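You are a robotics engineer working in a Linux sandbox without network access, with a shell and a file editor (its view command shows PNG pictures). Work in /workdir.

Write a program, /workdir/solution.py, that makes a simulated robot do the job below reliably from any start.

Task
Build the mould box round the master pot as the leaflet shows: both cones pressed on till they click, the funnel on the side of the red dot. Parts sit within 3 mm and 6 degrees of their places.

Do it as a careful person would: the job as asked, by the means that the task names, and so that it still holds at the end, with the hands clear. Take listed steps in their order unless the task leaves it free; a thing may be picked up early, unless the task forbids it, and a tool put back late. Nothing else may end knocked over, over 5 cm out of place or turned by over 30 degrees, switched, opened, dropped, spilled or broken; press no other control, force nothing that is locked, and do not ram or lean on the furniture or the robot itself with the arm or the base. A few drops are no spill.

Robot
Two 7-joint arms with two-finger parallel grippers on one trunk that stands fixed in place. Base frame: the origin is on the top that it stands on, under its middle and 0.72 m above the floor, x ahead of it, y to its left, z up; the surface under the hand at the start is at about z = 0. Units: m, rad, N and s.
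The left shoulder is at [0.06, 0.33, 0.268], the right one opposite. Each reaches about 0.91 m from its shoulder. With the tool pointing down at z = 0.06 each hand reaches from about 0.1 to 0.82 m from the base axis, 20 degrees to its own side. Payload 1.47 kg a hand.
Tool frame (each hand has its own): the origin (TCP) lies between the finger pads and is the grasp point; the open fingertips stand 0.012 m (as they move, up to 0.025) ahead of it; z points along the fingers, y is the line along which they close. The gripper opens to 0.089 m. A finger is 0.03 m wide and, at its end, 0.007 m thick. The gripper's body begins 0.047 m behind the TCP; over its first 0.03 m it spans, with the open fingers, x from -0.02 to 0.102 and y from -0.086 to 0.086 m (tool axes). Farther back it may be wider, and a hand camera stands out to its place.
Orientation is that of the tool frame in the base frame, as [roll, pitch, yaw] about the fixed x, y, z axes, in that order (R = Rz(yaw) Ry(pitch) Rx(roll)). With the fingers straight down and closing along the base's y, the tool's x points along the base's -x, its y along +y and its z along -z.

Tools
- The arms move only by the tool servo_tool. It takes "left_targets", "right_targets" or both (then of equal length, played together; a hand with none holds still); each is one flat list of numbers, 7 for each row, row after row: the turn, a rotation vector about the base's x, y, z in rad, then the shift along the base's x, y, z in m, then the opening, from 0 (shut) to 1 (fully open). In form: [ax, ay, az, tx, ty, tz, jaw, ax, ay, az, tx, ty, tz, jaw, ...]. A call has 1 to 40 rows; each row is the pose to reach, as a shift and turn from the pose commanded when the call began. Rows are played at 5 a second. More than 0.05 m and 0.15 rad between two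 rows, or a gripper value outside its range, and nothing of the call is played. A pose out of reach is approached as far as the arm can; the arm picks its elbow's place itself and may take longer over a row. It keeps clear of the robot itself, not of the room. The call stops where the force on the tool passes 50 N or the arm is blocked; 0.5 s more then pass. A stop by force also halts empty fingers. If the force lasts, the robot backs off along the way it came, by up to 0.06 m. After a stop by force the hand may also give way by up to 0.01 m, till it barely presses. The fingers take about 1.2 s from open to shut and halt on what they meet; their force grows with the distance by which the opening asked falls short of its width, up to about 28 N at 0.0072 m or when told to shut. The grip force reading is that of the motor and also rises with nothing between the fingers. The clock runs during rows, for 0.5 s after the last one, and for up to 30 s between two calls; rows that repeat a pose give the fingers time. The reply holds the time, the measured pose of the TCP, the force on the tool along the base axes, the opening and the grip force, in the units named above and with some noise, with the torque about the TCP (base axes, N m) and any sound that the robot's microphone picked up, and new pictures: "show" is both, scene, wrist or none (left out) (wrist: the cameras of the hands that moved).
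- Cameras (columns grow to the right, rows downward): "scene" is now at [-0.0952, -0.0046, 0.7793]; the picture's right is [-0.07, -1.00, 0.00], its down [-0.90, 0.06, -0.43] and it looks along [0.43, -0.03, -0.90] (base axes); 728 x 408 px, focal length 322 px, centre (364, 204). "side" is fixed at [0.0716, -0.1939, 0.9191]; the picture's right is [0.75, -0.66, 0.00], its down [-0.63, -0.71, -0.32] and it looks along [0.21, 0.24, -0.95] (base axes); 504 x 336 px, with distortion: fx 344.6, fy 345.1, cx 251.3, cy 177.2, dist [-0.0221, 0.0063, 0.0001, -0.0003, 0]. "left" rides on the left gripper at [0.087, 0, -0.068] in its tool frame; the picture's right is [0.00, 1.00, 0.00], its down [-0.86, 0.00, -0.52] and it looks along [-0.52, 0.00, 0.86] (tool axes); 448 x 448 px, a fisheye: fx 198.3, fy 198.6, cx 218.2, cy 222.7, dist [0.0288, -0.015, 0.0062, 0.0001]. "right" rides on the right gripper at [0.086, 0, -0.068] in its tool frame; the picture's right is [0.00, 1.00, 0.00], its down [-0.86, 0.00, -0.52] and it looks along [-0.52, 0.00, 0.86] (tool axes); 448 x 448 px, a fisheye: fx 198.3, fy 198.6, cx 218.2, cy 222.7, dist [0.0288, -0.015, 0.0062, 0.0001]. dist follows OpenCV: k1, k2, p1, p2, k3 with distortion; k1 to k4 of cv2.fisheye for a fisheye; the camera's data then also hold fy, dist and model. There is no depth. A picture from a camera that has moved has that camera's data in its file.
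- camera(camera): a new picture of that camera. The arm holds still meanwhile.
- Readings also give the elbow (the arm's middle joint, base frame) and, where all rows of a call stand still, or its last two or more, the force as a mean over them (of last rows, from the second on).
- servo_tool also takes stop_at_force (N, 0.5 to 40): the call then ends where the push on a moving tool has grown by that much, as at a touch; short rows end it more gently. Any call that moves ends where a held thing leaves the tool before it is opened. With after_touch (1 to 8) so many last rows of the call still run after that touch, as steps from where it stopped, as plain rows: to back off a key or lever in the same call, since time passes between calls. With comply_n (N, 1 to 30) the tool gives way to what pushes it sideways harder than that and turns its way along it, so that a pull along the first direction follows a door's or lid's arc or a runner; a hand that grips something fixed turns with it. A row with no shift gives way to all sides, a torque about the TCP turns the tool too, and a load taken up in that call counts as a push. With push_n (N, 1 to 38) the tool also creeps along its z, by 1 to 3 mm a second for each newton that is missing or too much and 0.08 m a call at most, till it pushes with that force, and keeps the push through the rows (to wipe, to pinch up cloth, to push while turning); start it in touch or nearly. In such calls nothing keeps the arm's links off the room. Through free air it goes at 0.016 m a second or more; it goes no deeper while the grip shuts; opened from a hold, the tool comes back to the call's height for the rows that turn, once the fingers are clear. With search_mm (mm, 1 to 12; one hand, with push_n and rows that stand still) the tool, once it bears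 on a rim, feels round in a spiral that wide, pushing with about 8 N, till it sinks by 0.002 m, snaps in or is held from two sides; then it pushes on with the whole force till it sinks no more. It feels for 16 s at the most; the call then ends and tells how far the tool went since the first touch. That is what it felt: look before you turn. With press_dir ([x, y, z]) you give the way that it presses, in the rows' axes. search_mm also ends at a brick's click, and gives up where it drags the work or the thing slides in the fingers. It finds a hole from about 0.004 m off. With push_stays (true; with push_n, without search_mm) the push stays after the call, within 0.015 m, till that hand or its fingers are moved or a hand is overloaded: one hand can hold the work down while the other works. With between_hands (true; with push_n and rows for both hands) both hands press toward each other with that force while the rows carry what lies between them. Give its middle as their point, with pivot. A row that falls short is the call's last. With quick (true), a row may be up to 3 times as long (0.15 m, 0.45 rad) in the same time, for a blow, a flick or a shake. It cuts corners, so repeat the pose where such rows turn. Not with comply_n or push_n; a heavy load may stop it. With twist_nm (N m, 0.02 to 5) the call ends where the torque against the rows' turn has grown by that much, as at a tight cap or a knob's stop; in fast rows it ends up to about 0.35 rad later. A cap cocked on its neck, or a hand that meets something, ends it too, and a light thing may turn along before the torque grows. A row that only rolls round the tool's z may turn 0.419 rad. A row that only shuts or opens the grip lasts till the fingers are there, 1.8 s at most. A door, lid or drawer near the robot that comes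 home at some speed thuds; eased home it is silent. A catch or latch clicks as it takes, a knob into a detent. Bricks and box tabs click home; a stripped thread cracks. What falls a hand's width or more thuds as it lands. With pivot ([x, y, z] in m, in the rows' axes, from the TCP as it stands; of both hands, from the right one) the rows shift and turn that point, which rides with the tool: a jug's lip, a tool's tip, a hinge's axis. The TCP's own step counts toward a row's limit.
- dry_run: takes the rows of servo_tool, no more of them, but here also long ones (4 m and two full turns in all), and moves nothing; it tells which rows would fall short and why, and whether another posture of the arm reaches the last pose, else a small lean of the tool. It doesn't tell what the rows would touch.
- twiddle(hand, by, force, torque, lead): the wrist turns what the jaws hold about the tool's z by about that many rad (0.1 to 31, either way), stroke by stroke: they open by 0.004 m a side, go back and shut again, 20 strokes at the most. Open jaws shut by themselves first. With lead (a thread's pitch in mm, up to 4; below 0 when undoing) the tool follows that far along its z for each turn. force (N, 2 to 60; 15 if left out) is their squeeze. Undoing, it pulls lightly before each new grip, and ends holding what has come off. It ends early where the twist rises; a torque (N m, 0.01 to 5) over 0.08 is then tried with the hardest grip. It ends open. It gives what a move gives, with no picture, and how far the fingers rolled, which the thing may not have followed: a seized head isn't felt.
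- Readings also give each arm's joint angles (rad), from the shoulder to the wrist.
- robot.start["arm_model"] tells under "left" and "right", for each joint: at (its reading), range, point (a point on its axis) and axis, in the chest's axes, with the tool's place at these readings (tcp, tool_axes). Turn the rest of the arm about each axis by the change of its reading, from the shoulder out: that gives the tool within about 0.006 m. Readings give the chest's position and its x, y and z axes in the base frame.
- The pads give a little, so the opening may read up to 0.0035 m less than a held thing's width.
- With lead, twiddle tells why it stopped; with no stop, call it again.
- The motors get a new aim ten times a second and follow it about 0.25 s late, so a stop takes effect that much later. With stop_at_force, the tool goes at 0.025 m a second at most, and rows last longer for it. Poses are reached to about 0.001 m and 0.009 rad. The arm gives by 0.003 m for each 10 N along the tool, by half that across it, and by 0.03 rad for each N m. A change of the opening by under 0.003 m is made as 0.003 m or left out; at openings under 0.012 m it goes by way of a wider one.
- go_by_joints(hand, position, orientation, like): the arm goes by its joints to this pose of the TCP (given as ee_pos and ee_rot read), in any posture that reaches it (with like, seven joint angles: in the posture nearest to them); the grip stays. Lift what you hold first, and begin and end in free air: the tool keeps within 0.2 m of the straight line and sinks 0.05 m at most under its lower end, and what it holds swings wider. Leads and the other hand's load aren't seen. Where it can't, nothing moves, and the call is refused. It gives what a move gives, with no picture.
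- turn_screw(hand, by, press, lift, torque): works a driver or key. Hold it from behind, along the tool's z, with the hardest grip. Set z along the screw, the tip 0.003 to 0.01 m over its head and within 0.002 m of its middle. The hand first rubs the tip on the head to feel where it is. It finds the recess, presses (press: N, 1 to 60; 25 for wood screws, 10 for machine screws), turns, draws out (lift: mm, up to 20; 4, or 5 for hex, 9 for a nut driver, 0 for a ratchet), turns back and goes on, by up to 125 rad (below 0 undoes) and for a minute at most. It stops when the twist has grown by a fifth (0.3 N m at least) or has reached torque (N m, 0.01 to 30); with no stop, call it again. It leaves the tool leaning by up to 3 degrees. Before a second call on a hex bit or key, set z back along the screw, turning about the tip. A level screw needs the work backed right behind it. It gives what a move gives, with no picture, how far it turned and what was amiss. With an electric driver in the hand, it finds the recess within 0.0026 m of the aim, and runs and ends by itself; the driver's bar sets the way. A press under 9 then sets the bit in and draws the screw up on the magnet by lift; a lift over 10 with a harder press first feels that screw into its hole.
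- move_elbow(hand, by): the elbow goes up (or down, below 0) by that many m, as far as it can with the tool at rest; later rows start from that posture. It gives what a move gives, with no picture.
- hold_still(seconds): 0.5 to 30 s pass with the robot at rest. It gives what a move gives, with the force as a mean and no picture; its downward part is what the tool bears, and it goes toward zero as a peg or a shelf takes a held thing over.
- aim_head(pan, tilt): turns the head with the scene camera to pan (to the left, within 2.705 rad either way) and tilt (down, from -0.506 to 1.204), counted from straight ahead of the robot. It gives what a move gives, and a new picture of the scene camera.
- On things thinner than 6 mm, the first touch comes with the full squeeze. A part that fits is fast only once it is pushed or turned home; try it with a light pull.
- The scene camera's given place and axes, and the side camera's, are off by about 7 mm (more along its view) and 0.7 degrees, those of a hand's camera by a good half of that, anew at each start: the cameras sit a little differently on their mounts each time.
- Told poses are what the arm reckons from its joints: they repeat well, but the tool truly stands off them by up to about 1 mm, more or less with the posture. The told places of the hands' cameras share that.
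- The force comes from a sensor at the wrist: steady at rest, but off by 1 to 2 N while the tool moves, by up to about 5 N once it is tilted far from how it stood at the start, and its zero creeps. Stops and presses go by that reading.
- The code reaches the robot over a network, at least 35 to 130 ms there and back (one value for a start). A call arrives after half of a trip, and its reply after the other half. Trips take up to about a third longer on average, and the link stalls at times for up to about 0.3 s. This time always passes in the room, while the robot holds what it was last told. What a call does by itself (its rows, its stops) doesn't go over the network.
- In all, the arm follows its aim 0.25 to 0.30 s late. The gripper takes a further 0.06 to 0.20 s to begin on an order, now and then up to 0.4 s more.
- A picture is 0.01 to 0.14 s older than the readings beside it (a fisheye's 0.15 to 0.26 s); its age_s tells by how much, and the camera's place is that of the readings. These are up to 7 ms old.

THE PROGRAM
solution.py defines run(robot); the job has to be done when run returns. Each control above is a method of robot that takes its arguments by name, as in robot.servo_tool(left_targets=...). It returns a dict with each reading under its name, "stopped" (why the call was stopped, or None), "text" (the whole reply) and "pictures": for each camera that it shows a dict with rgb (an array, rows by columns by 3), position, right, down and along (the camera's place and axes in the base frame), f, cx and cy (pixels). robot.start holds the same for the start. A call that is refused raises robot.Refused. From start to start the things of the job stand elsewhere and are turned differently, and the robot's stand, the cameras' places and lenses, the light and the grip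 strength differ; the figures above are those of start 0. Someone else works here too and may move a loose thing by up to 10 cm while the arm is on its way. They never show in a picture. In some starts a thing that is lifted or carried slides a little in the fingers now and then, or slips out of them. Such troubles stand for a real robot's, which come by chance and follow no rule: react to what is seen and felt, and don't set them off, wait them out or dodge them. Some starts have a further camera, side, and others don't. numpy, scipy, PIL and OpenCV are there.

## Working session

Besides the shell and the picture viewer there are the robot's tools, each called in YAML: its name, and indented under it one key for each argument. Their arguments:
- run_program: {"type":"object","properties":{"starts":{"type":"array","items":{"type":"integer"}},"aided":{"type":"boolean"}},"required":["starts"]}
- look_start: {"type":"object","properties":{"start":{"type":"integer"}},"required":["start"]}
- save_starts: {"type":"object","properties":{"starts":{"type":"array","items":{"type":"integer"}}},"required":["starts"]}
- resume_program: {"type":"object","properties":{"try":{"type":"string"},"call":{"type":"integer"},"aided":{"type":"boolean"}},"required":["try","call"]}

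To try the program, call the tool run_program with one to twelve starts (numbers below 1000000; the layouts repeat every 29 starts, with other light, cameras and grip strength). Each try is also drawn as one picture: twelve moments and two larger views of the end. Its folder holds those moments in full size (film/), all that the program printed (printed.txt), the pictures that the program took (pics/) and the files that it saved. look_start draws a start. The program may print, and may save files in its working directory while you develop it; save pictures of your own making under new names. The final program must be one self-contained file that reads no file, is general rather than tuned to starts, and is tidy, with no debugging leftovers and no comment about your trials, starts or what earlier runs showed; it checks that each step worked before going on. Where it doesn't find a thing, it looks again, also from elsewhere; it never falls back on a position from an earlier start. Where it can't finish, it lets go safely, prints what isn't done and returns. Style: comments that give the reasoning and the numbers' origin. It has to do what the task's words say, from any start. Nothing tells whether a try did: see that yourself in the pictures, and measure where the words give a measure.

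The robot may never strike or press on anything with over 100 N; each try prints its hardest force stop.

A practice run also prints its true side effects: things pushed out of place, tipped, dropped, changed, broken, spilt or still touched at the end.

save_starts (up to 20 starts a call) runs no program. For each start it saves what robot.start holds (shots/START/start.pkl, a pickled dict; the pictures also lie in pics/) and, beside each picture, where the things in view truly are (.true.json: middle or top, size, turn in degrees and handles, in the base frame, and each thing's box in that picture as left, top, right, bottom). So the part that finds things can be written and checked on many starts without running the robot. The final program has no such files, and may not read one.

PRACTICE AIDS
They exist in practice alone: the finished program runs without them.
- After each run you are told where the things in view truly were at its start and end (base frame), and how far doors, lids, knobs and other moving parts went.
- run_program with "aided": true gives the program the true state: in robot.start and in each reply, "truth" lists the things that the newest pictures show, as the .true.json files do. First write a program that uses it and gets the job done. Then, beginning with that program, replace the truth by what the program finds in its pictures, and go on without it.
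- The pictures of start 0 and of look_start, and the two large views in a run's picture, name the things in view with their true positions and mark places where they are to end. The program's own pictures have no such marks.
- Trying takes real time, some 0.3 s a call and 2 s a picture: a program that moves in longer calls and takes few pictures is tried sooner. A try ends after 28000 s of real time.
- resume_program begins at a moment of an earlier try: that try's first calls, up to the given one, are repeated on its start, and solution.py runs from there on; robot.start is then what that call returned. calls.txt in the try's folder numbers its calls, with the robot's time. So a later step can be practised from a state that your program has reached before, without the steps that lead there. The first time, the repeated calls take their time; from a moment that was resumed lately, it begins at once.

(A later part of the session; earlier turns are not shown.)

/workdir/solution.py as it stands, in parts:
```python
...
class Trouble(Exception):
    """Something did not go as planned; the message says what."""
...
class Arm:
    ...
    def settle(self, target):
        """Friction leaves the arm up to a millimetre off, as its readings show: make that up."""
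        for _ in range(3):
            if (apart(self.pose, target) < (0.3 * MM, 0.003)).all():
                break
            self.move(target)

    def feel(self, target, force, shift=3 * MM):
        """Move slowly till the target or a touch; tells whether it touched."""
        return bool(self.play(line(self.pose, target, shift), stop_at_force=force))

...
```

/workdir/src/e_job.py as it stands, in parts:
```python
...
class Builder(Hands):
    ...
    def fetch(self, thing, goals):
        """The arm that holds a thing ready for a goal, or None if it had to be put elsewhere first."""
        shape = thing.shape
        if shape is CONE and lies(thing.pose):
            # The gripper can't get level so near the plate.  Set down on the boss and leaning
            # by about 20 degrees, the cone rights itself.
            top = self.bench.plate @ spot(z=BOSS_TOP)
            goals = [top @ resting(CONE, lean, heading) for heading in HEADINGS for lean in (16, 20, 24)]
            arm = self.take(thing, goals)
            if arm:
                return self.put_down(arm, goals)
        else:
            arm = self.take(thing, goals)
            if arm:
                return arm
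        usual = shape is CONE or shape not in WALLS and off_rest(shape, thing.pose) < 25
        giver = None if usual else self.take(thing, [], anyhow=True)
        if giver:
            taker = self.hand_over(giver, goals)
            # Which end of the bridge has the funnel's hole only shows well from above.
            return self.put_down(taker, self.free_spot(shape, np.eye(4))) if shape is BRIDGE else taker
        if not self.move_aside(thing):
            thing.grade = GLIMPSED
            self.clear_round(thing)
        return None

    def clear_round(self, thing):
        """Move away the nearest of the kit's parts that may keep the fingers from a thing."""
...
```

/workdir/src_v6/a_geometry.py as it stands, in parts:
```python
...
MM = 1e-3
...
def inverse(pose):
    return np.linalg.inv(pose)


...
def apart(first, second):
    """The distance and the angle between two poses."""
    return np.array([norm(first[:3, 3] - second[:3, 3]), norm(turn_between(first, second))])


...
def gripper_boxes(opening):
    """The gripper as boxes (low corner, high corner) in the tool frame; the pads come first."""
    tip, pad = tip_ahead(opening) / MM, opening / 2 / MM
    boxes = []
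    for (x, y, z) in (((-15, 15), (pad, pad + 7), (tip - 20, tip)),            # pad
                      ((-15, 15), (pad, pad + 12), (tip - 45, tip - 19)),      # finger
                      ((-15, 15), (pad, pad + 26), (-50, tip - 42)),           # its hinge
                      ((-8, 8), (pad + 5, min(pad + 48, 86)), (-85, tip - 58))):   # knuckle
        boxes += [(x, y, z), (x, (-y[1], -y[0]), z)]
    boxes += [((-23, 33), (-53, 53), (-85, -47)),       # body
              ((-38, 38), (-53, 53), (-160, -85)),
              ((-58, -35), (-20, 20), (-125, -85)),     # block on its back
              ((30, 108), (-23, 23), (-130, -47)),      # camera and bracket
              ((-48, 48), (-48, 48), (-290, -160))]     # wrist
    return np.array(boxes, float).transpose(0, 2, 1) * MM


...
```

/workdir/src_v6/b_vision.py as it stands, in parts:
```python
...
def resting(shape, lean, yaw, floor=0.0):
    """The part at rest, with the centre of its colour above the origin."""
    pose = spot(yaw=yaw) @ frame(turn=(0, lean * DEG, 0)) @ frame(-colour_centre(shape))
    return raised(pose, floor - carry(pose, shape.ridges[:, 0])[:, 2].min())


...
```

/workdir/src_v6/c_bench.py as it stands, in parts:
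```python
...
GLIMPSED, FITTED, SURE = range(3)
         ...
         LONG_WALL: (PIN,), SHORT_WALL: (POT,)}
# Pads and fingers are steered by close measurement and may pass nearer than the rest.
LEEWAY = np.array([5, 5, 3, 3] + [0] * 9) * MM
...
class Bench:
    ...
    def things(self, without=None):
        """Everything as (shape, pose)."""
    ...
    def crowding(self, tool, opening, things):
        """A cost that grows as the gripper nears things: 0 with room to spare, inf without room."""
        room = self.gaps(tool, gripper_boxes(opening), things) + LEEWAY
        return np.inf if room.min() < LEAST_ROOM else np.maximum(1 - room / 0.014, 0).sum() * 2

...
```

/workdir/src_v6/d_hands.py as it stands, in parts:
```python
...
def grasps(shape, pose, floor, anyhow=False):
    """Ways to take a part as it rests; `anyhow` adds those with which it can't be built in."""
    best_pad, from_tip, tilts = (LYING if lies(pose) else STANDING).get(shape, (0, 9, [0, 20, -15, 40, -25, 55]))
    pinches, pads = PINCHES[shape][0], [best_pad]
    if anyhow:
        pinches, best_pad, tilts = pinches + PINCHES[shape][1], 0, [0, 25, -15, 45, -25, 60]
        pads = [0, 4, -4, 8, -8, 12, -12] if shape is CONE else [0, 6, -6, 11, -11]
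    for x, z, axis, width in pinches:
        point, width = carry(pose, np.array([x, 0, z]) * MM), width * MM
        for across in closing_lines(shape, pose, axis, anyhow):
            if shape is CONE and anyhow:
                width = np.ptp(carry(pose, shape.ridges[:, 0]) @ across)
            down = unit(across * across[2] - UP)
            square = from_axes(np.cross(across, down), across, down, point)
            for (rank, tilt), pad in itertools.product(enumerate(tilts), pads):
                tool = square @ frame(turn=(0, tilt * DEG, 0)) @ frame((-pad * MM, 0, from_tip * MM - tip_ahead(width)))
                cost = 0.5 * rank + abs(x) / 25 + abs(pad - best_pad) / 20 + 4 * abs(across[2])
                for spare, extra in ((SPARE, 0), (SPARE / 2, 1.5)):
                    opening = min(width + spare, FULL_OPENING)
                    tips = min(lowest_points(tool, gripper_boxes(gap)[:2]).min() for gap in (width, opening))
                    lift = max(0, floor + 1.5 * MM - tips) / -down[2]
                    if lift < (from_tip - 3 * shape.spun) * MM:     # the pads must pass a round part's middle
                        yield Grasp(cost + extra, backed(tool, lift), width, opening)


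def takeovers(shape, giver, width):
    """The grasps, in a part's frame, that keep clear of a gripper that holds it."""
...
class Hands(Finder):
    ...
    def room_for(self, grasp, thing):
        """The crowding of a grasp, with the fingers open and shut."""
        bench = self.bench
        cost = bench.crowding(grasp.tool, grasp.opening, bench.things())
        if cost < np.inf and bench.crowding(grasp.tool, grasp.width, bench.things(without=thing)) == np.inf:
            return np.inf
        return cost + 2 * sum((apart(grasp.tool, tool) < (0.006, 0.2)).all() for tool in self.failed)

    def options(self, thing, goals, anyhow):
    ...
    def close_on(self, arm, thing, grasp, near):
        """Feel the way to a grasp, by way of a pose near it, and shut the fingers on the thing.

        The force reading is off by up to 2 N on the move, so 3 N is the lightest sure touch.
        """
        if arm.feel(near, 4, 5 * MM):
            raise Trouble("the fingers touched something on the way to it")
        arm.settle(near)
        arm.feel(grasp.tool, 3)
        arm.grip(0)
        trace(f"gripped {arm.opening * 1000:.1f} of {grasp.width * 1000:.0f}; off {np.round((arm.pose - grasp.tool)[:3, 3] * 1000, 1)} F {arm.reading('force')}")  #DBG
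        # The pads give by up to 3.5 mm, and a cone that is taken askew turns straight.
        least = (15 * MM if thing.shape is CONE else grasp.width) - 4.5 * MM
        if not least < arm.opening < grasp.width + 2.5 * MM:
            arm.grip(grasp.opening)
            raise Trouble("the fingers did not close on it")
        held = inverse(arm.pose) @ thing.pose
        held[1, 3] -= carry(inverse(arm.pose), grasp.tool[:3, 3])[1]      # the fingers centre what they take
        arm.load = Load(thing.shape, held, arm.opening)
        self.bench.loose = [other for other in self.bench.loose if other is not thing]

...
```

```bash
cd /workdir && grep -n -B8 -A14 "touched something" runs/044_start121/log.txt | cut -c1-220; echo; grep -n -B5 -A8 "33.9 of 34; off \[-0.3 -0.3  2.4" runs/043_start108/log.txt | cut -c1-220;  grep -E "TROUBLE|CAUGHT|reply:|ELBOW|FOREARM" runs/044_start*/log.txt | grep -v start114 | grep -v snap | cut -c1-200
```

```text
7-[34 62s] map HOLDER[ 314 -321] l0 y-179 g1 | BRIDGE[ 434 -206] l0 y-91 g1 e[1 1 0] | CONE[322  63] l95 y-20 g2 e[-1  0  0] | PIN[ 403 -386] l90 y107 g0 | CONE[ 576 -225] l95 y123 g0 | POT[ 286 -231] l0 y-9 g1 e[ 1 -2  
8-[34 62s] CHECKPOINT prepared real 61s
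9-[34 62s] ===== the first cone
10-[34 62s]    0 picks
11-[34 62s] no plan: refused 0
12-[34 62s]    4 picks
13-[36 62s] plan right pick [322  63  26] h-90 t0 open 38 place [180 -10  26] h-45 t0 refused 0
14-[39 73s]    fit found: x [ 0.9  0.6 -0.  -0.  -0.   0.6] swell -0.3 merit 0.84 n 37
15:[41 77s] TROUBLE the fingers touched something on the way to it
16-[44 81s] map CONE[322  64] l95 y-19 g1 e[-1  1  0] ; all: BCCFHPP
17-[48 87s]    fit sure: x [-0.  -0.  -0.  -0.  -0.  -5.2] swell -0.2 merit 0.86 n 37
18-[48 87s] map CONE[322  63] l95 y-20 g1 e[-1  0  0] | PIN[ 405 -397] l90 y103 g0 ; all: BCCFHPP
19-[60 104s]    tumbled: [0.44 0.48 0.58 0.5  0.52 0.42 0.7  0.43] [313  66   9] h160 t-85
20-[60 104s]    fit tumbled: x [ 0.2 -0.1  0.9 -0.6 -1.7  0.6] swell -0.3 merit 0.86 n 147
21-[60 104s] map CONE[322  63] l95 y-20 g2 e[-1  0  1] ; all: BCCFHPP
22-[60 104s]    0 picks
23-[60 104s] no plan: refused 0
24-[60 104s]    8 picks
25-[62 104s] plan right pick [322  63  27] h-90 t0 open 38 place [180 -10  26] h-45 t-0 refused 0
26-[65 116s]    fit found: x [-0.   0.3 -0.  -0.  -0.   2. ] swell -0.3 merit 0.89 n 37
27-[72 126s] gripped 22.4 of 22; off [-0.5  0.1 -0.3] F [0.2 0.3 0.1]
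28-[73 127s]    route vias 0 rows 11 top 0.066
29-[76 133s] put down [ 0.3 -0.5  0.7]

350-[678 912s]    dry: left hand would fall short: row 16, 17, 18, 19, 20, 21 (row 16: the arm would meet the other arm; short by 0.052 m and 0.0 rad; no clear posture reach
351-[679 912s]    dry: left hand would fall short: row 20, 21, 22, 23, 24, 25, 26, 27, 28, 29, 30, 31, 32 (row 20: the arm would meet the other arm; short by 0.021 m and 0.0
352-[679 912s] park left [-0.003 -0.611  0.003  2.295  0.     1.457  0.002]
353-[683 926s] plan right pick [ 170 -249   30] h-90 t25 open 50 place [ 405 -257   31] h-60 t25 refused 3
354-[686 936s]    fit found: x [ 0.1 -0.1 -0.   0.  -0.  -1.9] swell -0.2 merit 0.95 n 124
355:[693 945s] gripped 33.9 of 34; off [-0.3 -0.3  2.4] F [0.3 0.  1.8]
356-[694 946s]    route vias 0 rows 10 top 0.073
357-[697 952s] put down [ 0.8 -0.4 -0.6]
358-[702 956s]    fit sure: x [ 0. -0.  0.  0.  0.  0.] swell -0.1 merit 0.93 n 124
359-[702 956s] map BRIDGE[ 441 -320] l0 y-60 g2 e[-1  0  0] ; all: BFHP
360-[702 956s]    220 picks
361-[704 956s] plan right pick [ 441 -320   31] h120 t0 open 50 place [287   0 103] h90 t-0 refused 0
362-[708 968s]    fit found: x [ 0.1 -0.3 -0.  -0.  -0.   1.2] swell -0.1 merit 0.89 n 134
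363-[715 977s] gripped 33.9 of 34; off [-0.1  0.2  0.6] F [0.1 0.2 2.1]
runs/044_start113/log.txt:[340 457s] TROUBLE it is not as it was
runs/044_start113/log.txt:[489 691s] CAUGHT FUNNEL [ 0.5  0.1 11. ]
runs/044_start113/log.txt:[496 699s] CAUGHT FUNNEL [ 1.3  1.7 13.2]
runs/044_start116/log.txt:[104 148s] TROUBLE the fingers did not close on it
runs/044_start117/log.txt:[209 320s] CAUGHT LONG_WALL [0.  0.7 9.8]
runs/044_start119/log.txt:[394 550s] CAUGHT PIN [ 0.8  0.6 32. ]
runs/044_start121/log.txt:[41 77s] TROUBLE the fingers touched something on the way to it
runs/044_start121/log.txt:[155 234s] TROUBLE the fingers did not close on it
runs/044_start121/log.txt:[460 620s] CAUGHT PIN [ 0.5  0.5 31.3]
runs/044_start121/log.txt:[487 662s] ELBOW [0.3271 0.24   0.364 ] [ 0.148  1.176  1.223  1.908 -0.168  0.592 -1.454]
runs/044_start121/log.txt:[488 664s]    reply: None {'left hand out of reach, approached as far as the arm can': 'row 1'}
runs/044_start122/log.txt:[236 318s] CAUGHT LONG_WALL [0.6 0.1 5.3]
runs/044_start122/log.txt:[244 326s] CAUGHT LONG_WALL [ 0.9 -1.8  6.6]
runs/044_start122/log.txt:[477 594s] CAUGHT FUNNEL [ 0.6 -0.2 10.3]
runs/044_start122/log.txt:[484 602s] CAUGHT FUNNEL [ 0.7  0.5 10.3]
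runs/044_start122/log.txt:[491 609s] CAUGHT FUNNEL [-0.7 -2.  12.6]
runs/044_start122/log.txt:[498 616s] CAUGHT FUNNEL [ 1.  -0.5 10.5]
```

```bash
cd /workdir && grep -A45 "===== the funnel" runs/044_start122/log.txt | cut -c1-200; echo;  grep -A32 "===== the funnel" runs/044_start113/log.txt | cut -c1-200; echo; grep -B6 -A12 "ELBOW" runs/044_start121/log.txt | cut -c1-200
```

```text
[449 561s] ===== the funnel
[453 567s]    fit sure: x [  0.  -0.  -0.   0.   0. -34.] swell -0.0 merit 0.97 n 48
[453 567s] map FUNNEL[486 146] l0 y0 g2 e[1 0 0] ; all: FH
[453 567s]    290 picks
[455 567s] plan left pick [486 146  51] h60 t0 open 56 place [338  64 135] h60 t-0 refused 0
[458 572s]    fit found: x [-0.7 -0.4 -0.  -0.   0.  -0. ] swell -0.3 merit 0.80 n 60
[465 580s] gripped 40.0 of 40; off [-0.3  0.2 -0.1] F [ 0.3 -0.1  0.3]
[466 582s]    route vias 0 rows 11 top 0.187
[470 586s]    fit held: x [-0.1 -0.7  0.1 -4.7  9.2  0.1  0. ] swell -0.1 merit 0.65 n 76
[470 586s]    fit plate: x [ 0.5 -0.1 -0.7  2.1 -4.3 -4. ] swell -0.1 merit 0.64 n 331
[473 588s]    fit held: x [-0.  -0.7  0.1 -4.  15.4  0.   0. ] swell -0.0 merit 0.69 n 76
[473 588s]    fit plate: x [ 0.4 -0.1 -0.7  3.2 -4.4 -3.5] swell -0.2 merit 0.64 n 313
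[477 594s] CAUGHT FUNNEL [ 0.6 -0.2 10.3]
[480 596s]    fit held: x [-0.  -0.7  0.1 -3.4 15.2  0.   0. ] swell -0.0 merit 0.70 n 76
[480 596s]    fit plate: x [ 0.7  0.  -0.7  2.4 -4.3 -2.2] swell -0.2 merit 0.64 n 314
[484 602s] CAUGHT FUNNEL [ 0.7  0.5 10.3]
[487 603s]    fit held: x [-0.  -0.7  0.1 -3.7 15.8  0.   0. ] swell 0.0 merit 0.70 n 76
[487 603s]    fit plate: x [ 0.7 -0.3 -1.1  0.3 -4.1 -3.6] swell 0.0 merit 0.64 n 312
[491 609s] CAUGHT FUNNEL [-0.7 -2.  12.6]
[494 610s]    fit held: x [-0.1 -0.7  0.1 -4.3 16.4  0.1  0. ] swell -0.0 merit 0.69 n 76
[494 610s]    fit plate: x [ 0.6 -0.2 -1.   1.3 -4.7 -3.5] swell -0.0 merit 0.65 n 319
[498 616s] CAUGHT FUNNEL [ 1.  -0.5 10.5]
[501 618s]    fit held: x [-0.  -0.7  0.1 -3.9 15.1  0.   0. ] swell -0.0 merit 0.67 n 76
[501 618s]    fit plate: x [ 0.5 -0.  -0.7  1.6 -4.5 -4. ] swell -0.1 merit 0.63 n 316
[506 626s] DEPTH FUNNEL 3 N [ 0.2 -0.2 -0.5]
[511 630s]    fit seated: x [-0.8  0.7 -0.2 -0.1 -1.4 -0. ] swell -0.1 merit 0.75 n 60
[511 630s]    foot [-0.7  0.7 -0.3 -0.7  0.7 -0.2] 1
[511 630s] CHECKPOINT built10 real 660s
[523 643s]    fit final: x [ 0.2 -0.3 -0.1 -1.3 -5.3 -0.9] swell -0.3 merit 0.66 n 175
[523 643s]    fit final: x [-0.4 -0.3 -0.1  9.2  3.1 -4.1] swell -0.5 merit 0.64 n 179
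[523 643s]    fit final: x [ 0.3 -0.5 -0.6  1.2  1.6  3.3] swell -0.1 merit 0.68 n 134
[523 643s]    fit final: x [ 0.1 -0.  -0.2  0.1 -1.2  4.5] swell -0.0 merit 0.70 n 145
[523 643s]    fit final: x [-0.1 -0.1  0.6 -0.  -0.9 -2.7] swell 0.2 merit 0.65 n 202
[523 643s]    fit final: x [-0.3 -0.3  0.7 -0.6  0.5 -0. ] swell -0.8 merit 0.64 n 123
[523 643s]    fit final: x [-0.1  0.4  0.2  2.8  0.5 -0. ] swell -0.3 merit 0.69 n 174
[525 650s] park left [ 1.004 -0.846 -0.639  2.262 -0.463  1.611  0.525]
[526 653s] SPENT {'servo_tool': 498, 'n_servo_tool': 377, 'go_by_joints': 28, 'n_go_by_joints': 10, 'camera': 74, 'n_camera': 74, 'dry_run': 26, 'n_dry_run': 65} cpu 40 real 674

[461 650s] ===== the funnel
[465 657s]    fit sure: x [ 0.   0.   0.  -0.   0.  17.7] swell 0.0 merit 0.92 n 60
[465 657s] map FUNNEL[ 420 -107] l0 y-4 g2 e[0 1 0] ; all: FH
[465 657s]    218 picks
[467 657s] plan right pick [ 420 -107   51] h-19 t0 open 56 place [337 -35 135] h-60 t-0 refused 0
[470 666s]    fit found: x [-0.3  0.4 -0.  -0.  -0.  -0. ] swell -0.1 merit 0.81 n 63
[477 676s] gripped 39.3 of 40; off [-0.6  0.7  0.3] F [ 0.2 -0.2  0. ]
[478 677s]    route vias 0 rows 18 top 0.188
[482 682s]    fit held: x [ 0.2 -0.3  0.1 -5.   7.5 -0.   0. ] swell -0.2 merit 0.71 n 75
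[482 682s]    fit plate: x [-0.1  0.1 -0.9 -4.7 -0.4 -2.9] swell 0.1 merit 0.65 n 335
[485 685s]    fit held: x [ 0.2 -0.3  0.1 -4.   7.3 -0.   0. ] swell -0.2 merit 0.68 n 75
[485 685s]    fit plate: x [-0.1  0.3 -1.1 -4.4  0.  -1.6] swell 0.1 merit 0.68 n 313
[489 691s] CAUGHT FUNNEL [ 0.5  0.1 11. ]
[492 693s]    fit held: x [ 0.2 -0.3  0.1 -3.1 10.1 -0.   0. ] swell -0.1 merit 0.72 n 75
[492 693s]    fit plate: x [-0.2 -0.2 -1.3 -6.2 -0.6 -2.7] swell 0.1 merit 0.69 n 316
[496 699s] CAUGHT FUNNEL [ 1.3  1.7 13.2]
[499 701s]    fit held: x [ 0.2 -0.3  0.1 -4.3  9.1 -0.   0. ] swell -0.2 merit 0.71 n 75
[499 701s]    fit plate: x [-0.1 -0.1 -0.9 -5.2 -0.5 -2.1] swell 0.1 merit 0.62 n 338
[504 709s] DEPTH FUNNEL 3 N [ 0.9  0.7 -0. ]
[509 714s]    fit seated: x [ 0.2 -0.1 -0.2  0.1 -0.2  0. ] swell -0.2 merit 0.77 n 60
[509 714s]    foot [-0.  -0.3 -0.2 -0.  -0.3 -0.2] 1
[509 714s] CHECKPOINT built10 real 732s
[519 727s] park right [ 0.468 -0.656 -0.332  2.288 -0.195  1.485  0.222]
[525 741s]    fit final: x [-0.2  0.6  0.4 -5.7 -0.5 -6.1] swell -0.3 merit 0.67 n 176
[525 741s]    fit final: x [-0.2  0.4 -0.5 -4.8 -0.1  1.2] swell -0.1 merit 0.60 n 198
[525 741s]    fit final: x [ 0.2 -0.3  0.  -5.6 -3.1  4.6] swell -0.2 merit 0.75 n 138
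[525 741s]    fit final: x [  0.2  -0.4  -0.3 -15.1  -4.9  -2.6] swell -0.3 merit 0.64 n 152
[525 741s]    fit final: x [ 0.3 -0.5  0.3 -6.3 -1.  -2.8] swell 0.1 merit 0.73 n 198
[525 741s]    fit final: x [ 0.5 -0.3  0.6 -0.2  2.4  0. ] swell -0.7 merit 0.64 n 125
[525 741s]    fit final: x [-0.2  0.1  0.   3.1 -2.  -0. ] swell -0.3 merit 0.63 n 180
[527 748s] park left [-0.014 -0.614  0.007  2.297  0.007  1.457 -0.014]
[528 752s] SPENT {'servo_tool': 539, 'n_servo_tool': 355, 'go_by_joints': 43, 'n_go_by_joints': 20, 'camera': 83, 'n_camera': 73, 'dry_run': 42, 'n_dry_run': 80} cpu 42 real 755

[481 656s] map HOLDER[ 311 -321] l0 y-179 g1 | FUNNEL[ 141 -266] l0 y2 g2 e[0 0 0] ; all: FH
[481 656s]    164 picks
[482 656s]    dry: left hand would fall short: row 16, 17, 18, 19, 20, 21, 22 (row 16: the arm would meet the other arm; short by 0.007 m and 0.017 rad; no clear posture
[483 656s]    dry: left hand would fall short: row 19, 20, 21, 22, 23, 24, 25 (row 19: the arm would meet the other arm; short by 0.006 m and 0.017 rad; no clear posture
[484 656s]    dry: left hand would fall short: row 18, 19, 20, 21, 22, 23, 24, 25, 26, 27, 28, 29, 30 (row 18: the arm would meet the other arm; short by 0.004 m and 0.0
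[486 656s] plan left pick [ 151 -260   44] h-148 t55 open 56 place [340 -74 128] h-105 t55 refused 1
[487 662s] ELBOW [0.3271 0.24   0.364 ] [ 0.148  1.176  1.223  1.908 -0.168  0.592 -1.454]
[488 664s]    reply: None {'left hand out of reach, approached as far as the arm can': 'row 1'}
[488 664s]    now [0.1961 0.1698 0.4791] [ 0.757  0.621  0.457  1.841  0.977  0.874 -2.168]
[490 665s]    fit found: x [-0.3  0.3  0.  -0.   0.   0. ] swell 0.0 merit 0.99 n 48
[497 675s] gripped 39.5 of 40; off [0.1 0.1 0.5] F [ 0.7 -0.2  0.5]
[498 676s]    route vias 0 rows 13 top 0.182
[502 680s]    fit held: x [ 0.3  0.  -0.  -0.2  1.  -1.8 -0. ] swell 0.0 merit 0.85 n 48
[502 680s]    fit plate: x [-0.5  0.2 -0.  -4.7 -0.4 -7.3] swell -0.1 merit 0.53 n 81
[505 682s]    fit held: x [ 0.4  0.  -0.  -0.1  2.2 -1.  -0. ] swell 0.0 merit 0.84 n 48
[505 682s]    fit plate: x [-0.5  0.1 -0.5 -5.  -0.9 -8.9] swell -0.1 merit 0.57 n 96
[510 691s] DEPTH FUNNEL 3 N [-0.  -0.8 -0.2]
[515 695s]    fit seated: x [0.2 0.1 0.  0.2 0.6 0. ] swell 0.0 merit 0.88 n 48
[515 695s]    foot [ 0.3 -0.1  0.   0.3 -0.1  0. ] 1
```

```bash
cd /workdir && ./build.sh exp/full.py && cp solution.py /tmp/sol_old.py && python3 - <<'EOF'
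from tools.edit import *
sub('a_geometry.py', """    for (x, y, z) in (((-15, 15), (pad, pad + 7), (tip - 20, tip)),            # pad
                      ((-15, 15), (pad, pad + 12), (tip - 45, tip - 19)),      # finger
""", """    for (x, y, z) in (((-15, 15), (pad, pad + 7), (tip - 45, tip)),            # finger with its pad
                      ((-4, 4), (pad, pad + 16), (tip - 45, tip - 7)),         # the rib on its back
""")
sub('d_hands.py', "gripper_boxes(gap)[:2]).min()", "gripper_boxes(gap)[:4]).min()")
sub('c_bench.py', "# Pads and fingers are steered", "# The fingers and their ribs are steered")
sub('d_hands.py', """        \"\"\"The crowding of a grasp, with the fingers open and shut.\"\"\"
        bench = self.bench
        cost = bench.crowding(grasp.tool, grasp.opening, bench.things())
        if cost < np.inf and bench.crowding(grasp.tool, grasp.width, bench.things(without=thing)) == np.inf:
            return np.inf
        return cost + 2 * sum((apart(grasp.tool, tool) < (0.006, 0.2)).all() for tool in self.failed)
""", """        \"\"\"The crowding of a grasp, with the fingers open and shut.  One that has failed twice is given up.\"\"\"
        bench = self.bench
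        failures = sum((apart(grasp.tool, tool) < (0.006, 0.2)).all() for tool in self.failed)
        cost = bench.crowding(grasp.tool, grasp.opening, bench.things()) if failures < 2 else np.inf
        if cost < np.inf and bench.crowding(grasp.tool, grasp.width, bench.things(without=thing)) == np.inf:
            return np.inf
        return cost + 2 * failures
""")
sub('d_hands.py', """        if arm.feel(near, 4, 5 * MM):
            raise Trouble("the fingers touched something on the way to it")
        arm.settle(near)
        arm.feel(grasp.tool, 3)
""", """        if not arm.feel(near, 4, 5 * MM):
            arm.settle(near)
            arm.feel(grasp.tool, 3)
        if apart(arm.pose, grasp.tool)[0] > 3 * MM:     # any shorter, and the pads only nip a small part
            raise Trouble("the fingers touched something on the way to it")
""")
sub('e_job.py', """            thing.grade = GLIMPSED
            self.clear_round(thing)
""", """            thing.grade, self.failed = GLIMPSED, []     # for want of others, the same grasps get a new try
            self.clear_round(thing)
""")
EOF
./build.sh exp/full.py && cat > /tmp/cmp.py <<'EOF'
import sys,importlib.util,numpy as np
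def load(p,n):
    s=importlib.util.spec_from_file_location(n,p); m=importlib.util.module_from_spec(s); sys.modules[n]=m; s.loader.exec_module(m); return m
for p,n in (('/tmp/sol_old.py','old'),('/workdir/solution.py','new')):
    S=load(p,n)
    out=[]
    for name in ('POT','PIN','FUNNEL','BRIDGE','LONG_WALL','SHORT_WALL'):
        shape=getattr(S,name)
        for rest in S.RESTS_ALL[shape] if hasattr(S,'RESTS_ALL') else (0,90,180):
            pose=S.resting(shape,rest,0)
            gs=list(S.grasps(shape,pose,0,True))[::5]
            ok=sum(any(S.takeovers(shape,S.inverse(pose)@g.tool,g.width)) for g in gs[:40])
            out.append(f"{name}{rest}:{ok}/{len(gs[:40])}")
    print(n,' '.join(out))
EOF
grep -n "^RESTS" -A6 src/b_vision.py; grep -n "def resting" -A12 src/b_vision.py; time python3 /tmp/cmp.py
```

```text
375:RESTS = {CONE: [95, 0], POT: [0], PIN: [90], FUNNEL: [0, 65], BRIDGE: [0],
376-         LONG_WALL: [0], SHORT_WALL: [0], HOLDER: [0]}
377-AREAS = {CONE: (0.4, 8), POT: (6, 45), PIN: (0.5, 9), FUNNEL: (3.5, 25), BRIDGE: (8, 80),
378-         LONG_WALL: (7, 250), SHORT_WALL: (7, 250), HOLDER: (10, 70)}
379-
380-
381-def colour_centre(shape):
386:def resting(shape, lean, yaw, floor=0.0):
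387-    """The part at rest, with the centre of its colour above the origin."""
388-    pose = spot(yaw=yaw) @ frame(turn=(0, lean * DEG, 0)) @ frame(-colour_centre(shape))
389-    return raised(pose, floor - carry(pose, shape.ridges[:, 0])[:, 2].min())
390-
391-
392-def off_rest(shape, pose):
393-    """By how many degrees a pose's lean differs from that of the nearest usual rest."""
394-    return min(abs(lean_of(pose) / DEG - rest) for rest in RESTS[shape])
395-
396-
397-def along_axis(point, axis):
398-    """The pose of a round part with its z along an axis, and the spin that `resting` would give it."""
old POT0:0/40 POT90:20/40 POT180:40/40 PIN0:0/40 PIN90:19/40 PIN180:0/40 FUNNEL0:0/40 FUNNEL90:21/40 FUNNEL180:40/40 BRIDGE0:4/40 BRIDGE90:20/40 BRIDGE180:38/40 LONG_WALL0:27/40 LONG_WALL90:40/40 LONG_WALL180:40/40 SHORT_WALL0:1/40 SHORT_WALL90:0/40 SHORT_WALL180:11/40
new POT0:0/40 POT90:20/40 POT180:40/40 PIN0:0/40 PIN90:19/40 PIN180:0/40 FUNNEL0:0/40 FUNNEL90:21/40 FUNNEL180:40/40 BRIDGE0:4/40 BRIDGE90:20/40 BRIDGE180:38/40 LONG_WALL0:27/40 LONG_WALL90:40/40 LONG_WALL180:40/40 SHORT_WALL0:1/40 SHORT_WALL90:0/40 SHORT_WALL180:11/40
real	4m42.653s
user	4m26.384s
sys	0m16.384s
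```

run_program:
  starts: [114,85,121,123,124,125,126,127,128,129,130,131]
  aided: true

```text
start 114: the program ran to its end; ended at 1108 s after 727 calls; force stops 0; side effects: none; picture: runs/047_start114/film.png
truly, at the start (base frame, m): master pot middle [0.118, 0.093, 0.024], turned -109.0 degrees; long wall middle [0.207, 0.315, 0.046], turned -90.0 degrees; short wall middle [0.317, 0.315, 0.046], turned -90.0 degrees; long wall middle [0.262, 0.315, 0.046], turned -90.0 degrees; short wall middle [0.372, 0.315, 0.046], turned -90.0 degrees; pouring bridge middle [0.086, -0.065, 0.012], turned -96.0 degrees; weight pin middle [0.237, -0.091, 0.01], turned 174.0 degrees; small funnel middle [0.481, -0.105, 0.021], turned 171.0 degrees; register cone middle [0.183, 0.103, 0.007], turned -70.0 degrees; register cone middle [0.179, 0.029, 0.007], turned 100.0 degrees; mould box leaflet middle [0.533, 0.179, 0.128], turned -93.0 degrees
truly, at the end (base frame, m): master pot middle [0.287, 0.1, 0.04], turned -90.0 degrees; long wall middle [0.243, 0.1, 0.046], turned -90.0 degrees; short wall middle [0.287, 0.047, 0.046], turned 180.0 degrees; long wall middle [0.331, 0.1, 0.046], turned -90.0 degrees; short wall middle [0.287, 0.153, 0.046], turned 0.0 degrees; pouring bridge middle [0.452, -0.302, 0.012], turned -51.0 degrees; weight pin middle [0.237, -0.091, 0.01], turned 174.0 degrees; small funnel middle [0.481, -0.105, 0.021], turned 171.0 degrees; register cone middle [0.26, 0.136, 0.026], turned -36.0 degrees; register cone middle [0.314, 0.064, 0.026], turned -62.0 degrees; spiral plate middle [0.246, -0.798, 0.013], turned -100.0 degrees
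Stopped at the bridge: the hands can't meet.
Not in place: the bridge, the weight pin, the funnel.
finished, real 1229s

start 85: the program ran to its end; ended at 925 s after 665 calls; force stops 0; side effects: none; picture: runs/047_start85/film.png
truly, at the start (base frame, m): master pot middle [0.118, 0.093, 0.024], turned -109.0 degrees; long wall middle [0.207, 0.315, 0.046], turned -90.0 degrees; short wall middle [0.317, 0.315, 0.046], turned -90.0 degrees; long wall middle [0.262, 0.315, 0.046], turned -90.0 degrees; short wall middle [0.372, 0.315, 0.046], turned -90.0 degrees; pouring bridge middle [0.086, -0.065, 0.012], turned -96.0 degrees; weight pin middle [0.237, -0.091, 0.01], turned 174.0 degrees; small funnel middle [0.481, -0.105, 0.021], turned 171.0 degrees; register cone middle [0.183, 0.103, 0.007], turned -70.0 degrees; register cone middle [0.179, 0.029, 0.007], turned 100.0 degrees; mould box leaflet middle [0.533, 0.18, 0.128], turned -93.0 degrees
truly, at the end (base frame, m): master pot middle [0.286, 0.1, 0.04], turned -125.0 degrees; long wall middle [0.243, 0.1, 0.046], turned -90.0 degrees; short wall middle [0.287, 0.047, 0.046], turned -180.0 degrees; long wall middle [0.331, 0.1, 0.046], turned -90.0 degrees; short wall middle [0.287, 0.153, 0.046], turned 0.0 degrees; pouring bridge middle [0.46, -0.26, 0.012], turned 173.0 degrees; weight pin middle [0.237, -0.091, 0.01], turned 174.0 degrees; small funnel middle [0.481, -0.105, 0.021], turned 171.0 degrees; register cone middle [0.26, 0.136, 0.026], turned -48.0 degrees; register cone middle [0.314, 0.064, 0.026], turned -64.0 degrees; spiral plate middle [0.246, -0.798, 0.013], turned -100.0 degrees
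Stopped at the bridge: its part did not stay in its seat.
Not in place: the bridge, the weight pin, the funnel.
finished, real 1160s

start 121: the program ran to its end; ended at 940 s after 658 calls; force stops 0; side effects: none; picture: runs/047_start121/film.png
truly, at the start (base frame, m): master pot middle [0.285, -0.229, 0.024], turned 58.0 degrees; long wall middle [0.257, 0.165, 0.046], turned -90.0 degrees; short wall middle [0.367, 0.165, 0.046], turned -90.0 degrees; long wall middle [0.312, 0.165, 0.046], turned -90.0 degrees; short wall middle [0.422, 0.165, 0.046], turned -90.0 degrees; pouring bridge middle [0.433, -0.207, 0.012], turned -92.0 degrees; weight pin middle [0.396, -0.344, 0.01], turned -2.0 degrees; small funnel middle [0.141, -0.266, 0.021], turned 56.0 degrees; register cone middle [0.323, 0.063, 0.007], turned -20.0 degrees; register cone middle [0.572, -0.225, 0.007], turned 42.0 degrees; mould box leaflet middle [0.622, 0.045, 0.128], turned -88.0 degrees; votive mould middle [0.417, -0.59, 0.025], turned 90.0 degrees; sliding pin middle [0.327, -0.565, 0.016], turned -83.0 degrees; sliding pin middle [0.327, -0.62, 0.016], turned -87.0 degrees; sliding pin middle [0.267, -0.565, 0.016], turned -91.0 degrees; votive stand leaflet middle [0.621, -0.75, 0.128], turned -90.0 degrees
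truly, at the end (base frame, m): master pot middle [0.336, -0.049, 0.04], turned 86.0 degrees; long wall middle [0.293, -0.05, 0.046], turned -90.0 degrees; short wall middle [0.337, -0.103, 0.046], turned -180.0 degrees; long wall middle [0.381, -0.05, 0.046], turned -90.0 degrees; short wall middle [0.337, 0.003, 0.046], turned -180.0 degrees; pouring bridge middle [0.16, -0.049, 0.012], turned -56.0 degrees; weight pin middle [0.396, -0.344, 0.01], turned -2.0 degrees; small funnel middle [0.141, -0.266, 0.021], turned 56.0 degrees; register cone middle [0.364, -0.086, 0.026], turned -50.0 degrees; register cone middle [0.31, -0.014, 0.026], turned -42.0 degrees
Stopped at the bridge: its part did not stay in its seat.
Not in place: the bridge, the weight pin, the funnel.
finished, real 1267s

start 123: the program ran to its end; ended at 981 s after 672 calls; force stops 0; side effects: none; picture: runs/047_start123/film.png
truly, at the start (base frame, m): master pot middle [0.16, 0.106, 0.024], turned 171.0 degrees; long wall middle [0.207, 0.315, 0.046], turned -90.0 degrees; short wall middle [0.317, 0.315, 0.046], turned -90.0 degrees; long wall middle [0.262, 0.315, 0.046], turned -90.0 degrees; short wall middle [0.372, 0.315, 0.046], turned -90.0 degrees; pouring bridge middle [0.355, -0.123, 0.012], turned 147.0 degrees; weight pin middle [0.439, 0.21, 0.01], turned 18.0 degrees; small funnel middle [0.35, -0.019, 0.014], turned 161.0 degrees; register cone middle [0.405, 0.104, 0.007], turned -85.0 degrees; register cone middle [0.411, 0.053, 0.007], turned -161.0 degrees; mould box leaflet middle [0.581, 0.091, 0.128], turned -89.0 degrees
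truly, at the end (base frame, m): master pot middle [0.287, 0.101, 0.04], turned 156.0 degrees; long wall middle [0.243, 0.1, 0.046], turned -90.0 degrees; short wall middle [0.287, 0.047, 0.046], turned -180.0 degrees; long wall middle [0.331, 0.1, 0.046], turned -90.0 degrees; short wall middle [0.287, 0.153, 0.046], turned 0.0 degrees; pouring bridge middle [0.419, -0.262, 0.012], turned 133.0 degrees; weight pin middle [0.439, 0.21, 0.01], turned 18.0 degrees; small funnel middle [0.35, -0.019, 0.014], turned 161.0 degrees; register cone middle [0.314, 0.064, 0.026], turned -53.0 degrees; register cone middle [0.26, 0.136, 0.026], turned -40.0 degrees; spiral plate middle [0.246, -0.798, 0.013], turned -100.0 degrees
Stopped at the bridge: it slipped.
Not in place: the bridge, the weight pin, the funnel.
finished, real 1230s

start 124: the program ran to its end; ended at 909 s after 659 calls; force stops 0; side effects: none; picture: runs/047_start124/film.png
truly, at the start (base frame, m): master pot middle [0.144, 0.098, 0.024], turned -141.0 degrees; long wall middle [0.207, 0.315, 0.046], turned -90.0 degrees; short wall middle [0.317, 0.315, 0.046], turned -90.0 degrees; long wall middle [0.262, 0.315, 0.046], turned -90.0 degrees; short wall middle [0.372, 0.315, 0.046], turned -90.0 degrees; pouring bridge middle [0.376, -0.064, 0.012], turned 149.0 degrees; weight pin middle [0.424, -0.208, 0.01], turned 1.0 degrees; small funnel middle [0.319, -0.24, 0.021], turned -158.0 degrees; register cone middle [0.214, -0.11, 0.007], turned 69.0 degrees; register cone middle [0.15, 0.161, 0.007], turned -176.0 degrees; mould box leaflet middle [0.581, 0.072, 0.128], turned -91.0 degrees
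truly, at the end (base frame, m): master pot middle [0.286, 0.1, 0.04], turned -155.0 degrees; long wall middle [0.243, 0.1, 0.046], turned -90.0 degrees; short wall middle [0.287, 0.047, 0.046], turned 180.0 degrees; long wall middle [0.331, 0.1, 0.046], turned -90.0 degrees; short wall middle [0.287, 0.153, 0.046], turned 0.0 degrees; pouring bridge middle [0.361, -0.079, 0.012], turned 150.0 degrees; weight pin middle [0.424, -0.208, 0.01], turned 1.0 degrees; small funnel middle [0.319, -0.24, 0.021], turned -158.0 degrees; register cone middle [0.26, 0.136, 0.026], turned -56.0 degrees; register cone middle [0.314, 0.064, 0.026], turned -49.0 degrees; spiral plate middle [0.246, -0.798, 0.013], turned -100.0 degrees
Stopped at the bridge: its part did not stay in its seat.
Not in place: the bridge, the weight pin, the funnel.
finished, real 1195s

start 125: the program ran to its end; ended at 247 s after 181 calls; force stops 0; side effects: none; picture: runs/047_start125/film.png
truly, at the start (base frame, m): master pot middle [0.19, -0.091, 0.024], turned -113.0 degrees; long wall middle [0.257, 0.215, 0.046], turned -90.0 degrees; short wall middle [0.367, 0.215, 0.046], turned -90.0 degrees; long wall middle [0.312, 0.215, 0.046], turned -90.0 degrees; short wall middle [0.422, 0.215, 0.046], turned -90.0 degrees; pouring bridge middle [0.386, -0.18, 0.012], turned -161.0 degrees; weight pin middle [0.166, 0.043, 0.01], turned -150.0 degrees; small funnel middle [0.479, 0.022, 0.021], turned -168.0 degrees; register cone middle [0.443, -0.293, 0.007], turned 169.0 degrees; register cone middle [0.399, -0.108, 0.007], turned -35.0 degrees; mould box leaflet middle [0.631, 0.018, 0.128], turned -89.0 degrees; sliding pin middle [0.327, -0.515, 0.016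], turned -83.0 degrees; votive mould middle [0.417, -0.54, 0.025], turned 90.0 degrees
truly, at the end (base frame, m): master pot middle [0.19, -0.091, 0.024], turned -113.0 degrees; long wall middle [0.257, 0.215, 0.046], turned -90.0 degrees; short wall middle [0.367, 0.215, 0.046], turned -90.0 degrees; long wall middle [0.312, 0.215, 0.046], turned -90.0 degrees; short wall middle [0.422, 0.215, 0.046], turned -90.0 degrees; pouring bridge middle [0.386, -0.18, 0.012], turned -161.0 degrees; weight pin middle [0.166, 0.043, 0.01], turned -150.0 degrees; small funnel middle [0.479, 0.022, 0.021], turned -168.0 degrees; register cone middle [0.443, -0.293, 0.007], turned 169.0 degrees; register cone middle [0.399, -0.108, 0.007], turned -35.0 degrees
Stopped at the first cone: it is not as it was.
Not in place: the first cone, the second cone, the pot, the first long wall, the second long wall, the first short wall, the second short wall, the bridge, the weight pin, the funnel.
finished, real 288s

start 126: the program ran to its end; ended at 870 s after 625 calls; force stops 0; side effects: none; picture: runs/047_start126/film.png
truly, at the start (base frame, m): master pot middle [0.066, 0.172, 0.024], turned -127.0 degrees; long wall middle [0.207, 0.365, 0.046], turned -90.0 degrees; short wall middle [0.317, 0.365, 0.046], turned -90.0 degrees; long wall middle [0.262, 0.365, 0.046], turned -90.0 degrees; short wall middle [0.372, 0.365, 0.046], turned -90.0 degrees; pouring bridge middle [0.373, -0.088, 0.012], turned -27.0 degrees; weight pin middle [0.137, 0.084, 0.01], turned -100.0 degrees; small funnel middle [0.194, -0.137, 0.021], turned -44.0 degrees; register cone middle [0.381, -0.012, 0.007], turned 41.0 degrees; register cone middle [0.169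, 0.13, 0.007], turned -83.0 degrees; mould box leaflet middle [0.561, 0.111, 0.128], turned -92.0 degrees
truly, at the end (base frame, m): master pot middle [0.288, 0.15, 0.04], turned -158.0 degrees; long wall middle [0.243, 0.15, 0.046], turned 90.0 degrees; short wall middle [0.287, 0.097, 0.046], turned -180.0 degrees; long wall middle [0.331, 0.15, 0.046], turned -90.0 degrees; short wall middle [0.287, 0.203, 0.046], turned 0.0 degrees; pouring bridge middle [0.441, -0.231, 0.012], turned -44.0 degrees; weight pin middle [0.137, 0.084, 0.01], turned -100.0 degrees; small funnel middle [0.194, -0.137, 0.021], turned -44.0 degrees; register cone middle [0.26, 0.186, 0.026], turned 117.0 degrees; register cone middle [0.314, 0.114, 0.026], turned -134.0 degrees; spiral plate middle [0.246, -0.748, 0.013], turned -100.0 degrees
Stopped at the bridge: its part did not stay in its seat.
Not in place: the bridge, the weight pin, the funnel.
finished, real 1078s

start 127: the program ran to its end; ended at 1037 s after 740 calls; force stops 0; side effects: none; picture: runs/047_start127/film.png
truly, at the start (base frame, m): master pot middle [0.141, -0.23, 0.024], turned -54.0 degrees; long wall middle [0.257, 0.315, 0.046], turned -90.0 degrees; short wall middle [0.367, 0.315, 0.046], turned -90.0 degrees; long wall middle [0.312, 0.315, 0.046], turned -90.0 degrees; short wall middle [0.422, 0.315, 0.046], turned -90.0 degrees; pouring bridge middle [0.312, -0.243, 0.012], turned -155.0 degrees; weight pin middle [0.45, -0.026, 0.01], turned -105.0 degrees; small funnel middle [0.229, -0.041, 0.021], turned -88.0 degrees; register cone middle [0.466, 0.203, 0.007], turned -43.0 degrees; register cone middle [0.455, 0.041, 0.007], turned -171.0 degrees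; mould box leaflet middle [0.607, 0.06, 0.128], turned -89.0 degrees; votive mould middle [0.417, -0.44, 0.025], turned 90.0 degrees; sliding pin middle [0.327, -0.415, 0.016], turned -83.0 degrees
truly, at the end (base frame, m): master pot middle [0.338, 0.1, 0.04], turned -20.0 degrees; long wall middle [0.293, 0.1, 0.046], turned -90.0 degrees; short wall middle [0.337, 0.047, 0.046], turned 0.0 degrees; long wall middle [0.381, 0.1, 0.046], turned -90.0 degrees; short wall middle [0.337, 0.153, 0.046], turned 0.0 degrees; pouring bridge middle [0.48, -0.28, 0.012], turned -172.0 degrees; weight pin middle [0.45, -0.026, 0.01], turned -105.0 degrees; small funnel middle [0.229, -0.041, 0.021], turned -88.0 degrees; register cone middle [0.31, 0.136, 0.026], turned -55.0 degrees; register cone middle [0.364, 0.064, 0.026], turned -65.0 degrees
Stopped at the bridge: its part did not stay in its seat.
Not in place: the bridge, the weight pin, the funnel.
finished, real 1241s

start 128: the program ran to its end; ended at 910 s after 642 calls; force stops 0; side effects: none; picture: runs/047_start128/film.png
truly, at the start (base frame, m): master pot middle [0.19, 0.052, 0.024], turned -132.0 degrees; long wall middle [0.257, 0.265, 0.046], turned -90.0 degrees; short wall middle [0.367, 0.265, 0.046], turned -90.0 degrees; long wall middle [0.312, 0.265, 0.046], turned -90.0 degrees; short wall middle [0.422, 0.265, 0.046], turned -90.0 degrees; pouring bridge middle [0.213, -0.187, 0.012], turned -92.0 degrees; weight pin middle [0.402, -0.104, 0.01], turned -55.0 degrees; small funnel middle [0.423, -0.258, 0.021], turned -112.0 degrees; register cone middle [0.497, -0.075, 0.007], turned 76.0 degrees; register cone middle [0.484, 0.007, 0.007], turned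 -174.0 degrees; mould box leaflet middle [0.626, 0.061, 0.128], turned -91.0 degrees
truly, at the end (base frame, m): master pot middle [0.336, 0.05, 0.04], turned -151.0 degrees; long wall middle [0.293, 0.05, 0.046], turned -90.0 degrees; short wall middle [0.337, -0.003, 0.046], turned -180.0 degrees; long wall middle [0.381, 0.05, 0.046], turned -90.0 degrees; short wall middle [0.337, 0.103, 0.046], turned 0.0 degrees; pouring bridge middle [0.16, -0.15, 0.012], turned -99.0 degrees; weight pin middle [0.402, -0.104, 0.01], turned -55.0 degrees; small funnel middle [0.423, -0.258, 0.021], turned -112.0 degrees; register cone middle [0.31, 0.086, 0.026], turned -65.0 degrees; register cone middle [0.364, 0.014, 0.026], turned -43.0 degrees
Stopped at the bridge: its part did not stay in its seat.
Not in place: the bridge, the weight pin, the funnel.
finished, real 1111s

start 129: the program ran to its end; ended at 908 s after 623 calls; force stops 0; side effects: none; picture: runs/047_start129/film.png
truly, at the start (base frame, m): master pot middle [0.12, -0.076, 0.024], turned -90.0 degrees; long wall middle [0.257, 0.165, 0.046], turned -90.0 degrees; short wall middle [0.367, 0.165, 0.046], turned -90.0 degrees; long wall middle [0.312, 0.165, 0.046], turned -90.0 degrees; short wall middle [0.422, 0.165, 0.046], turned -90.0 degrees; pouring bridge middle [0.397, -0.221, 0.012], turned -11.0 degrees; weight pin middle [0.462, -0.159, 0.01], turned -112.0 degrees; small funnel middle [0.498, -0.379, 0.021], turned -149.0 degrees; register cone middle [0.208, -0.141, 0.007], turned 101.0 degrees; register cone middle [0.425, -0.082, 0.007], turned -70.0 degrees; mould box leaflet middle [0.606, -0.038, 0.128], turned -89.0 degrees
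truly, at the end (base frame, m): master pot middle [0.337, -0.05, 0.04], turned -119.0 degrees; long wall middle [0.293, -0.05, 0.046], turned -90.0 degrees; short wall middle [0.337, -0.103, 0.046], turned -180.0 degrees; long wall middle [0.381, -0.049, 0.046], turned -90.0 degrees; short wall middle [0.337, 0.003, 0.046], turned -180.0 degrees; pouring bridge middle [0.158, 0.011, 0.012], turned 77.0 degrees; weight pin middle [0.462, -0.159, 0.01], turned -112.0 degrees; small funnel middle [0.498, -0.379, 0.021], turned -149.0 degrees; register cone middle [0.31, -0.014, 0.026], turned -50.0 degrees; register cone middle [0.364, -0.086, 0.026], turned 173.0 degrees
Stopped at the bridge: it slipped.
Not in place: the bridge, the weight pin, the funnel.
finished, real 1162s

start 130: the program ran to its end; ended at 936 s after 675 calls; force stops 0; side effects: none; picture: runs/047_start130/film.png
truly, at the start (base frame, m): master pot middle [0.125, 0.012, 0.024], turned 33.0 degrees; long wall middle [0.257, 0.115, 0.046], turned -90.0 degrees; short wall middle [0.367, 0.115, 0.046], turned -90.0 degrees; long wall middle [0.312, 0.115, 0.046], turned -90.0 degrees; short wall middle [0.422, 0.115, 0.046], turned -90.0 degrees; pouring bridge middle [0.06, -0.196, 0.012], turned -149.0 degrees; weight pin middle [0.291, -0.277, 0.01], turned -19.0 degrees; small funnel middle [0.441, -0.119, 0.021], turned 154.0 degrees; register cone middle [0.342, -0.286, 0.007], turned 132.0 degrees; register cone middle [0.336, -0.401, 0.007], turned 58.0 degrees; mould box leaflet middle [0.613, -0.122, 0.128], turned -92.0 degrees
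truly, at the end (base frame, m): master pot middle [0.338, -0.1, 0.04], turned 0.0 degrees; long wall middle [0.293, -0.1, 0.046], turned -90.0 degrees; short wall middle [0.337, -0.153, 0.046], turned -180.0 degrees; long wall middle [0.381, -0.099, 0.046], turned -90.0 degrees; short wall middle [0.337, -0.047, 0.046], turned -180.0 degrees; pouring bridge middle [0.16, -0.079, 0.012], turned -131.0 degrees; weight pin middle [0.291, -0.277, 0.01], turned -19.0 degrees; small funnel middle [0.441, -0.119, 0.021], turned 154.0 degrees; register cone middle [0.364, -0.136, 0.026], turned -52.0 degrees; register cone middle [0.31, -0.064, 0.026], turned -45.0 degrees
Stopped at the bridge: its part did not stay in its seat.
Not in place: the bridge, the weight pin, the funnel.
finished, real 1269s

start 131: the program ran to its end; ended at 1155 s after 809 calls; force stops 1, the hardest at 50 N; side effects: none; picture: runs/047_start131/film.png
truly, at the start (base frame, m): master pot middle [0.097, 0.183, 0.024], turned 33.0 degrees; long wall middle [0.207, 0.315, 0.046], turned -90.0 degrees; short wall middle [0.317, 0.315, 0.046], turned -90.0 degrees; long wall middle [0.262, 0.315, 0.046], turned -90.0 degrees; short wall middle [0.372, 0.315, 0.046], turned -90.0 degrees; pouring bridge middle [0.376, -0.129, 0.012], turned 71.0 degrees; weight pin middle [0.145, 0.039, 0.01], turned 0.0 degrees; small funnel middle [0.079, -0.142, 0.021], turned 68.0 degrees; register cone middle [0.178, 0.143, 0.007], turned -57.0 degrees; register cone middle [0.095, 0.078, 0.007], turned 133.0 degrees; mould box leaflet middle [0.531, 0.156, 0.128], turned -87.0 degrees
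truly, at the end (base frame, m): master pot middle [0.287, 0.1, 0.04], turned 5.0 degrees; long wall middle [0.243, 0.1, 0.046], turned -90.0 degrees; short wall middle [0.287, 0.047, 0.046], turned -180.0 degrees; long wall middle [0.331, 0.1, 0.046], turned 90.0 degrees; short wall middle [0.287, 0.153, 0.046], turned 0.0 degrees; pouring bridge middle [0.441, -0.22, 0.012], turned 100.0 degrees; weight pin middle [0.145, 0.039, 0.01], turned 0.0 degrees; small funnel middle [0.079, -0.142, 0.021], turned 68.0 degrees; register cone middle [0.314, 0.064, 0.026], turned -67.0 degrees; register cone middle [0.26, 0.136, 0.026], turned -53.0 degrees; spiral plate middle [0.246, -0.798, 0.013], turned -100.0 degrees
Stopped at the bridge: it slipped.
Not in place: the bridge, the weight pin, the funnel.
finished, real 1413s
```

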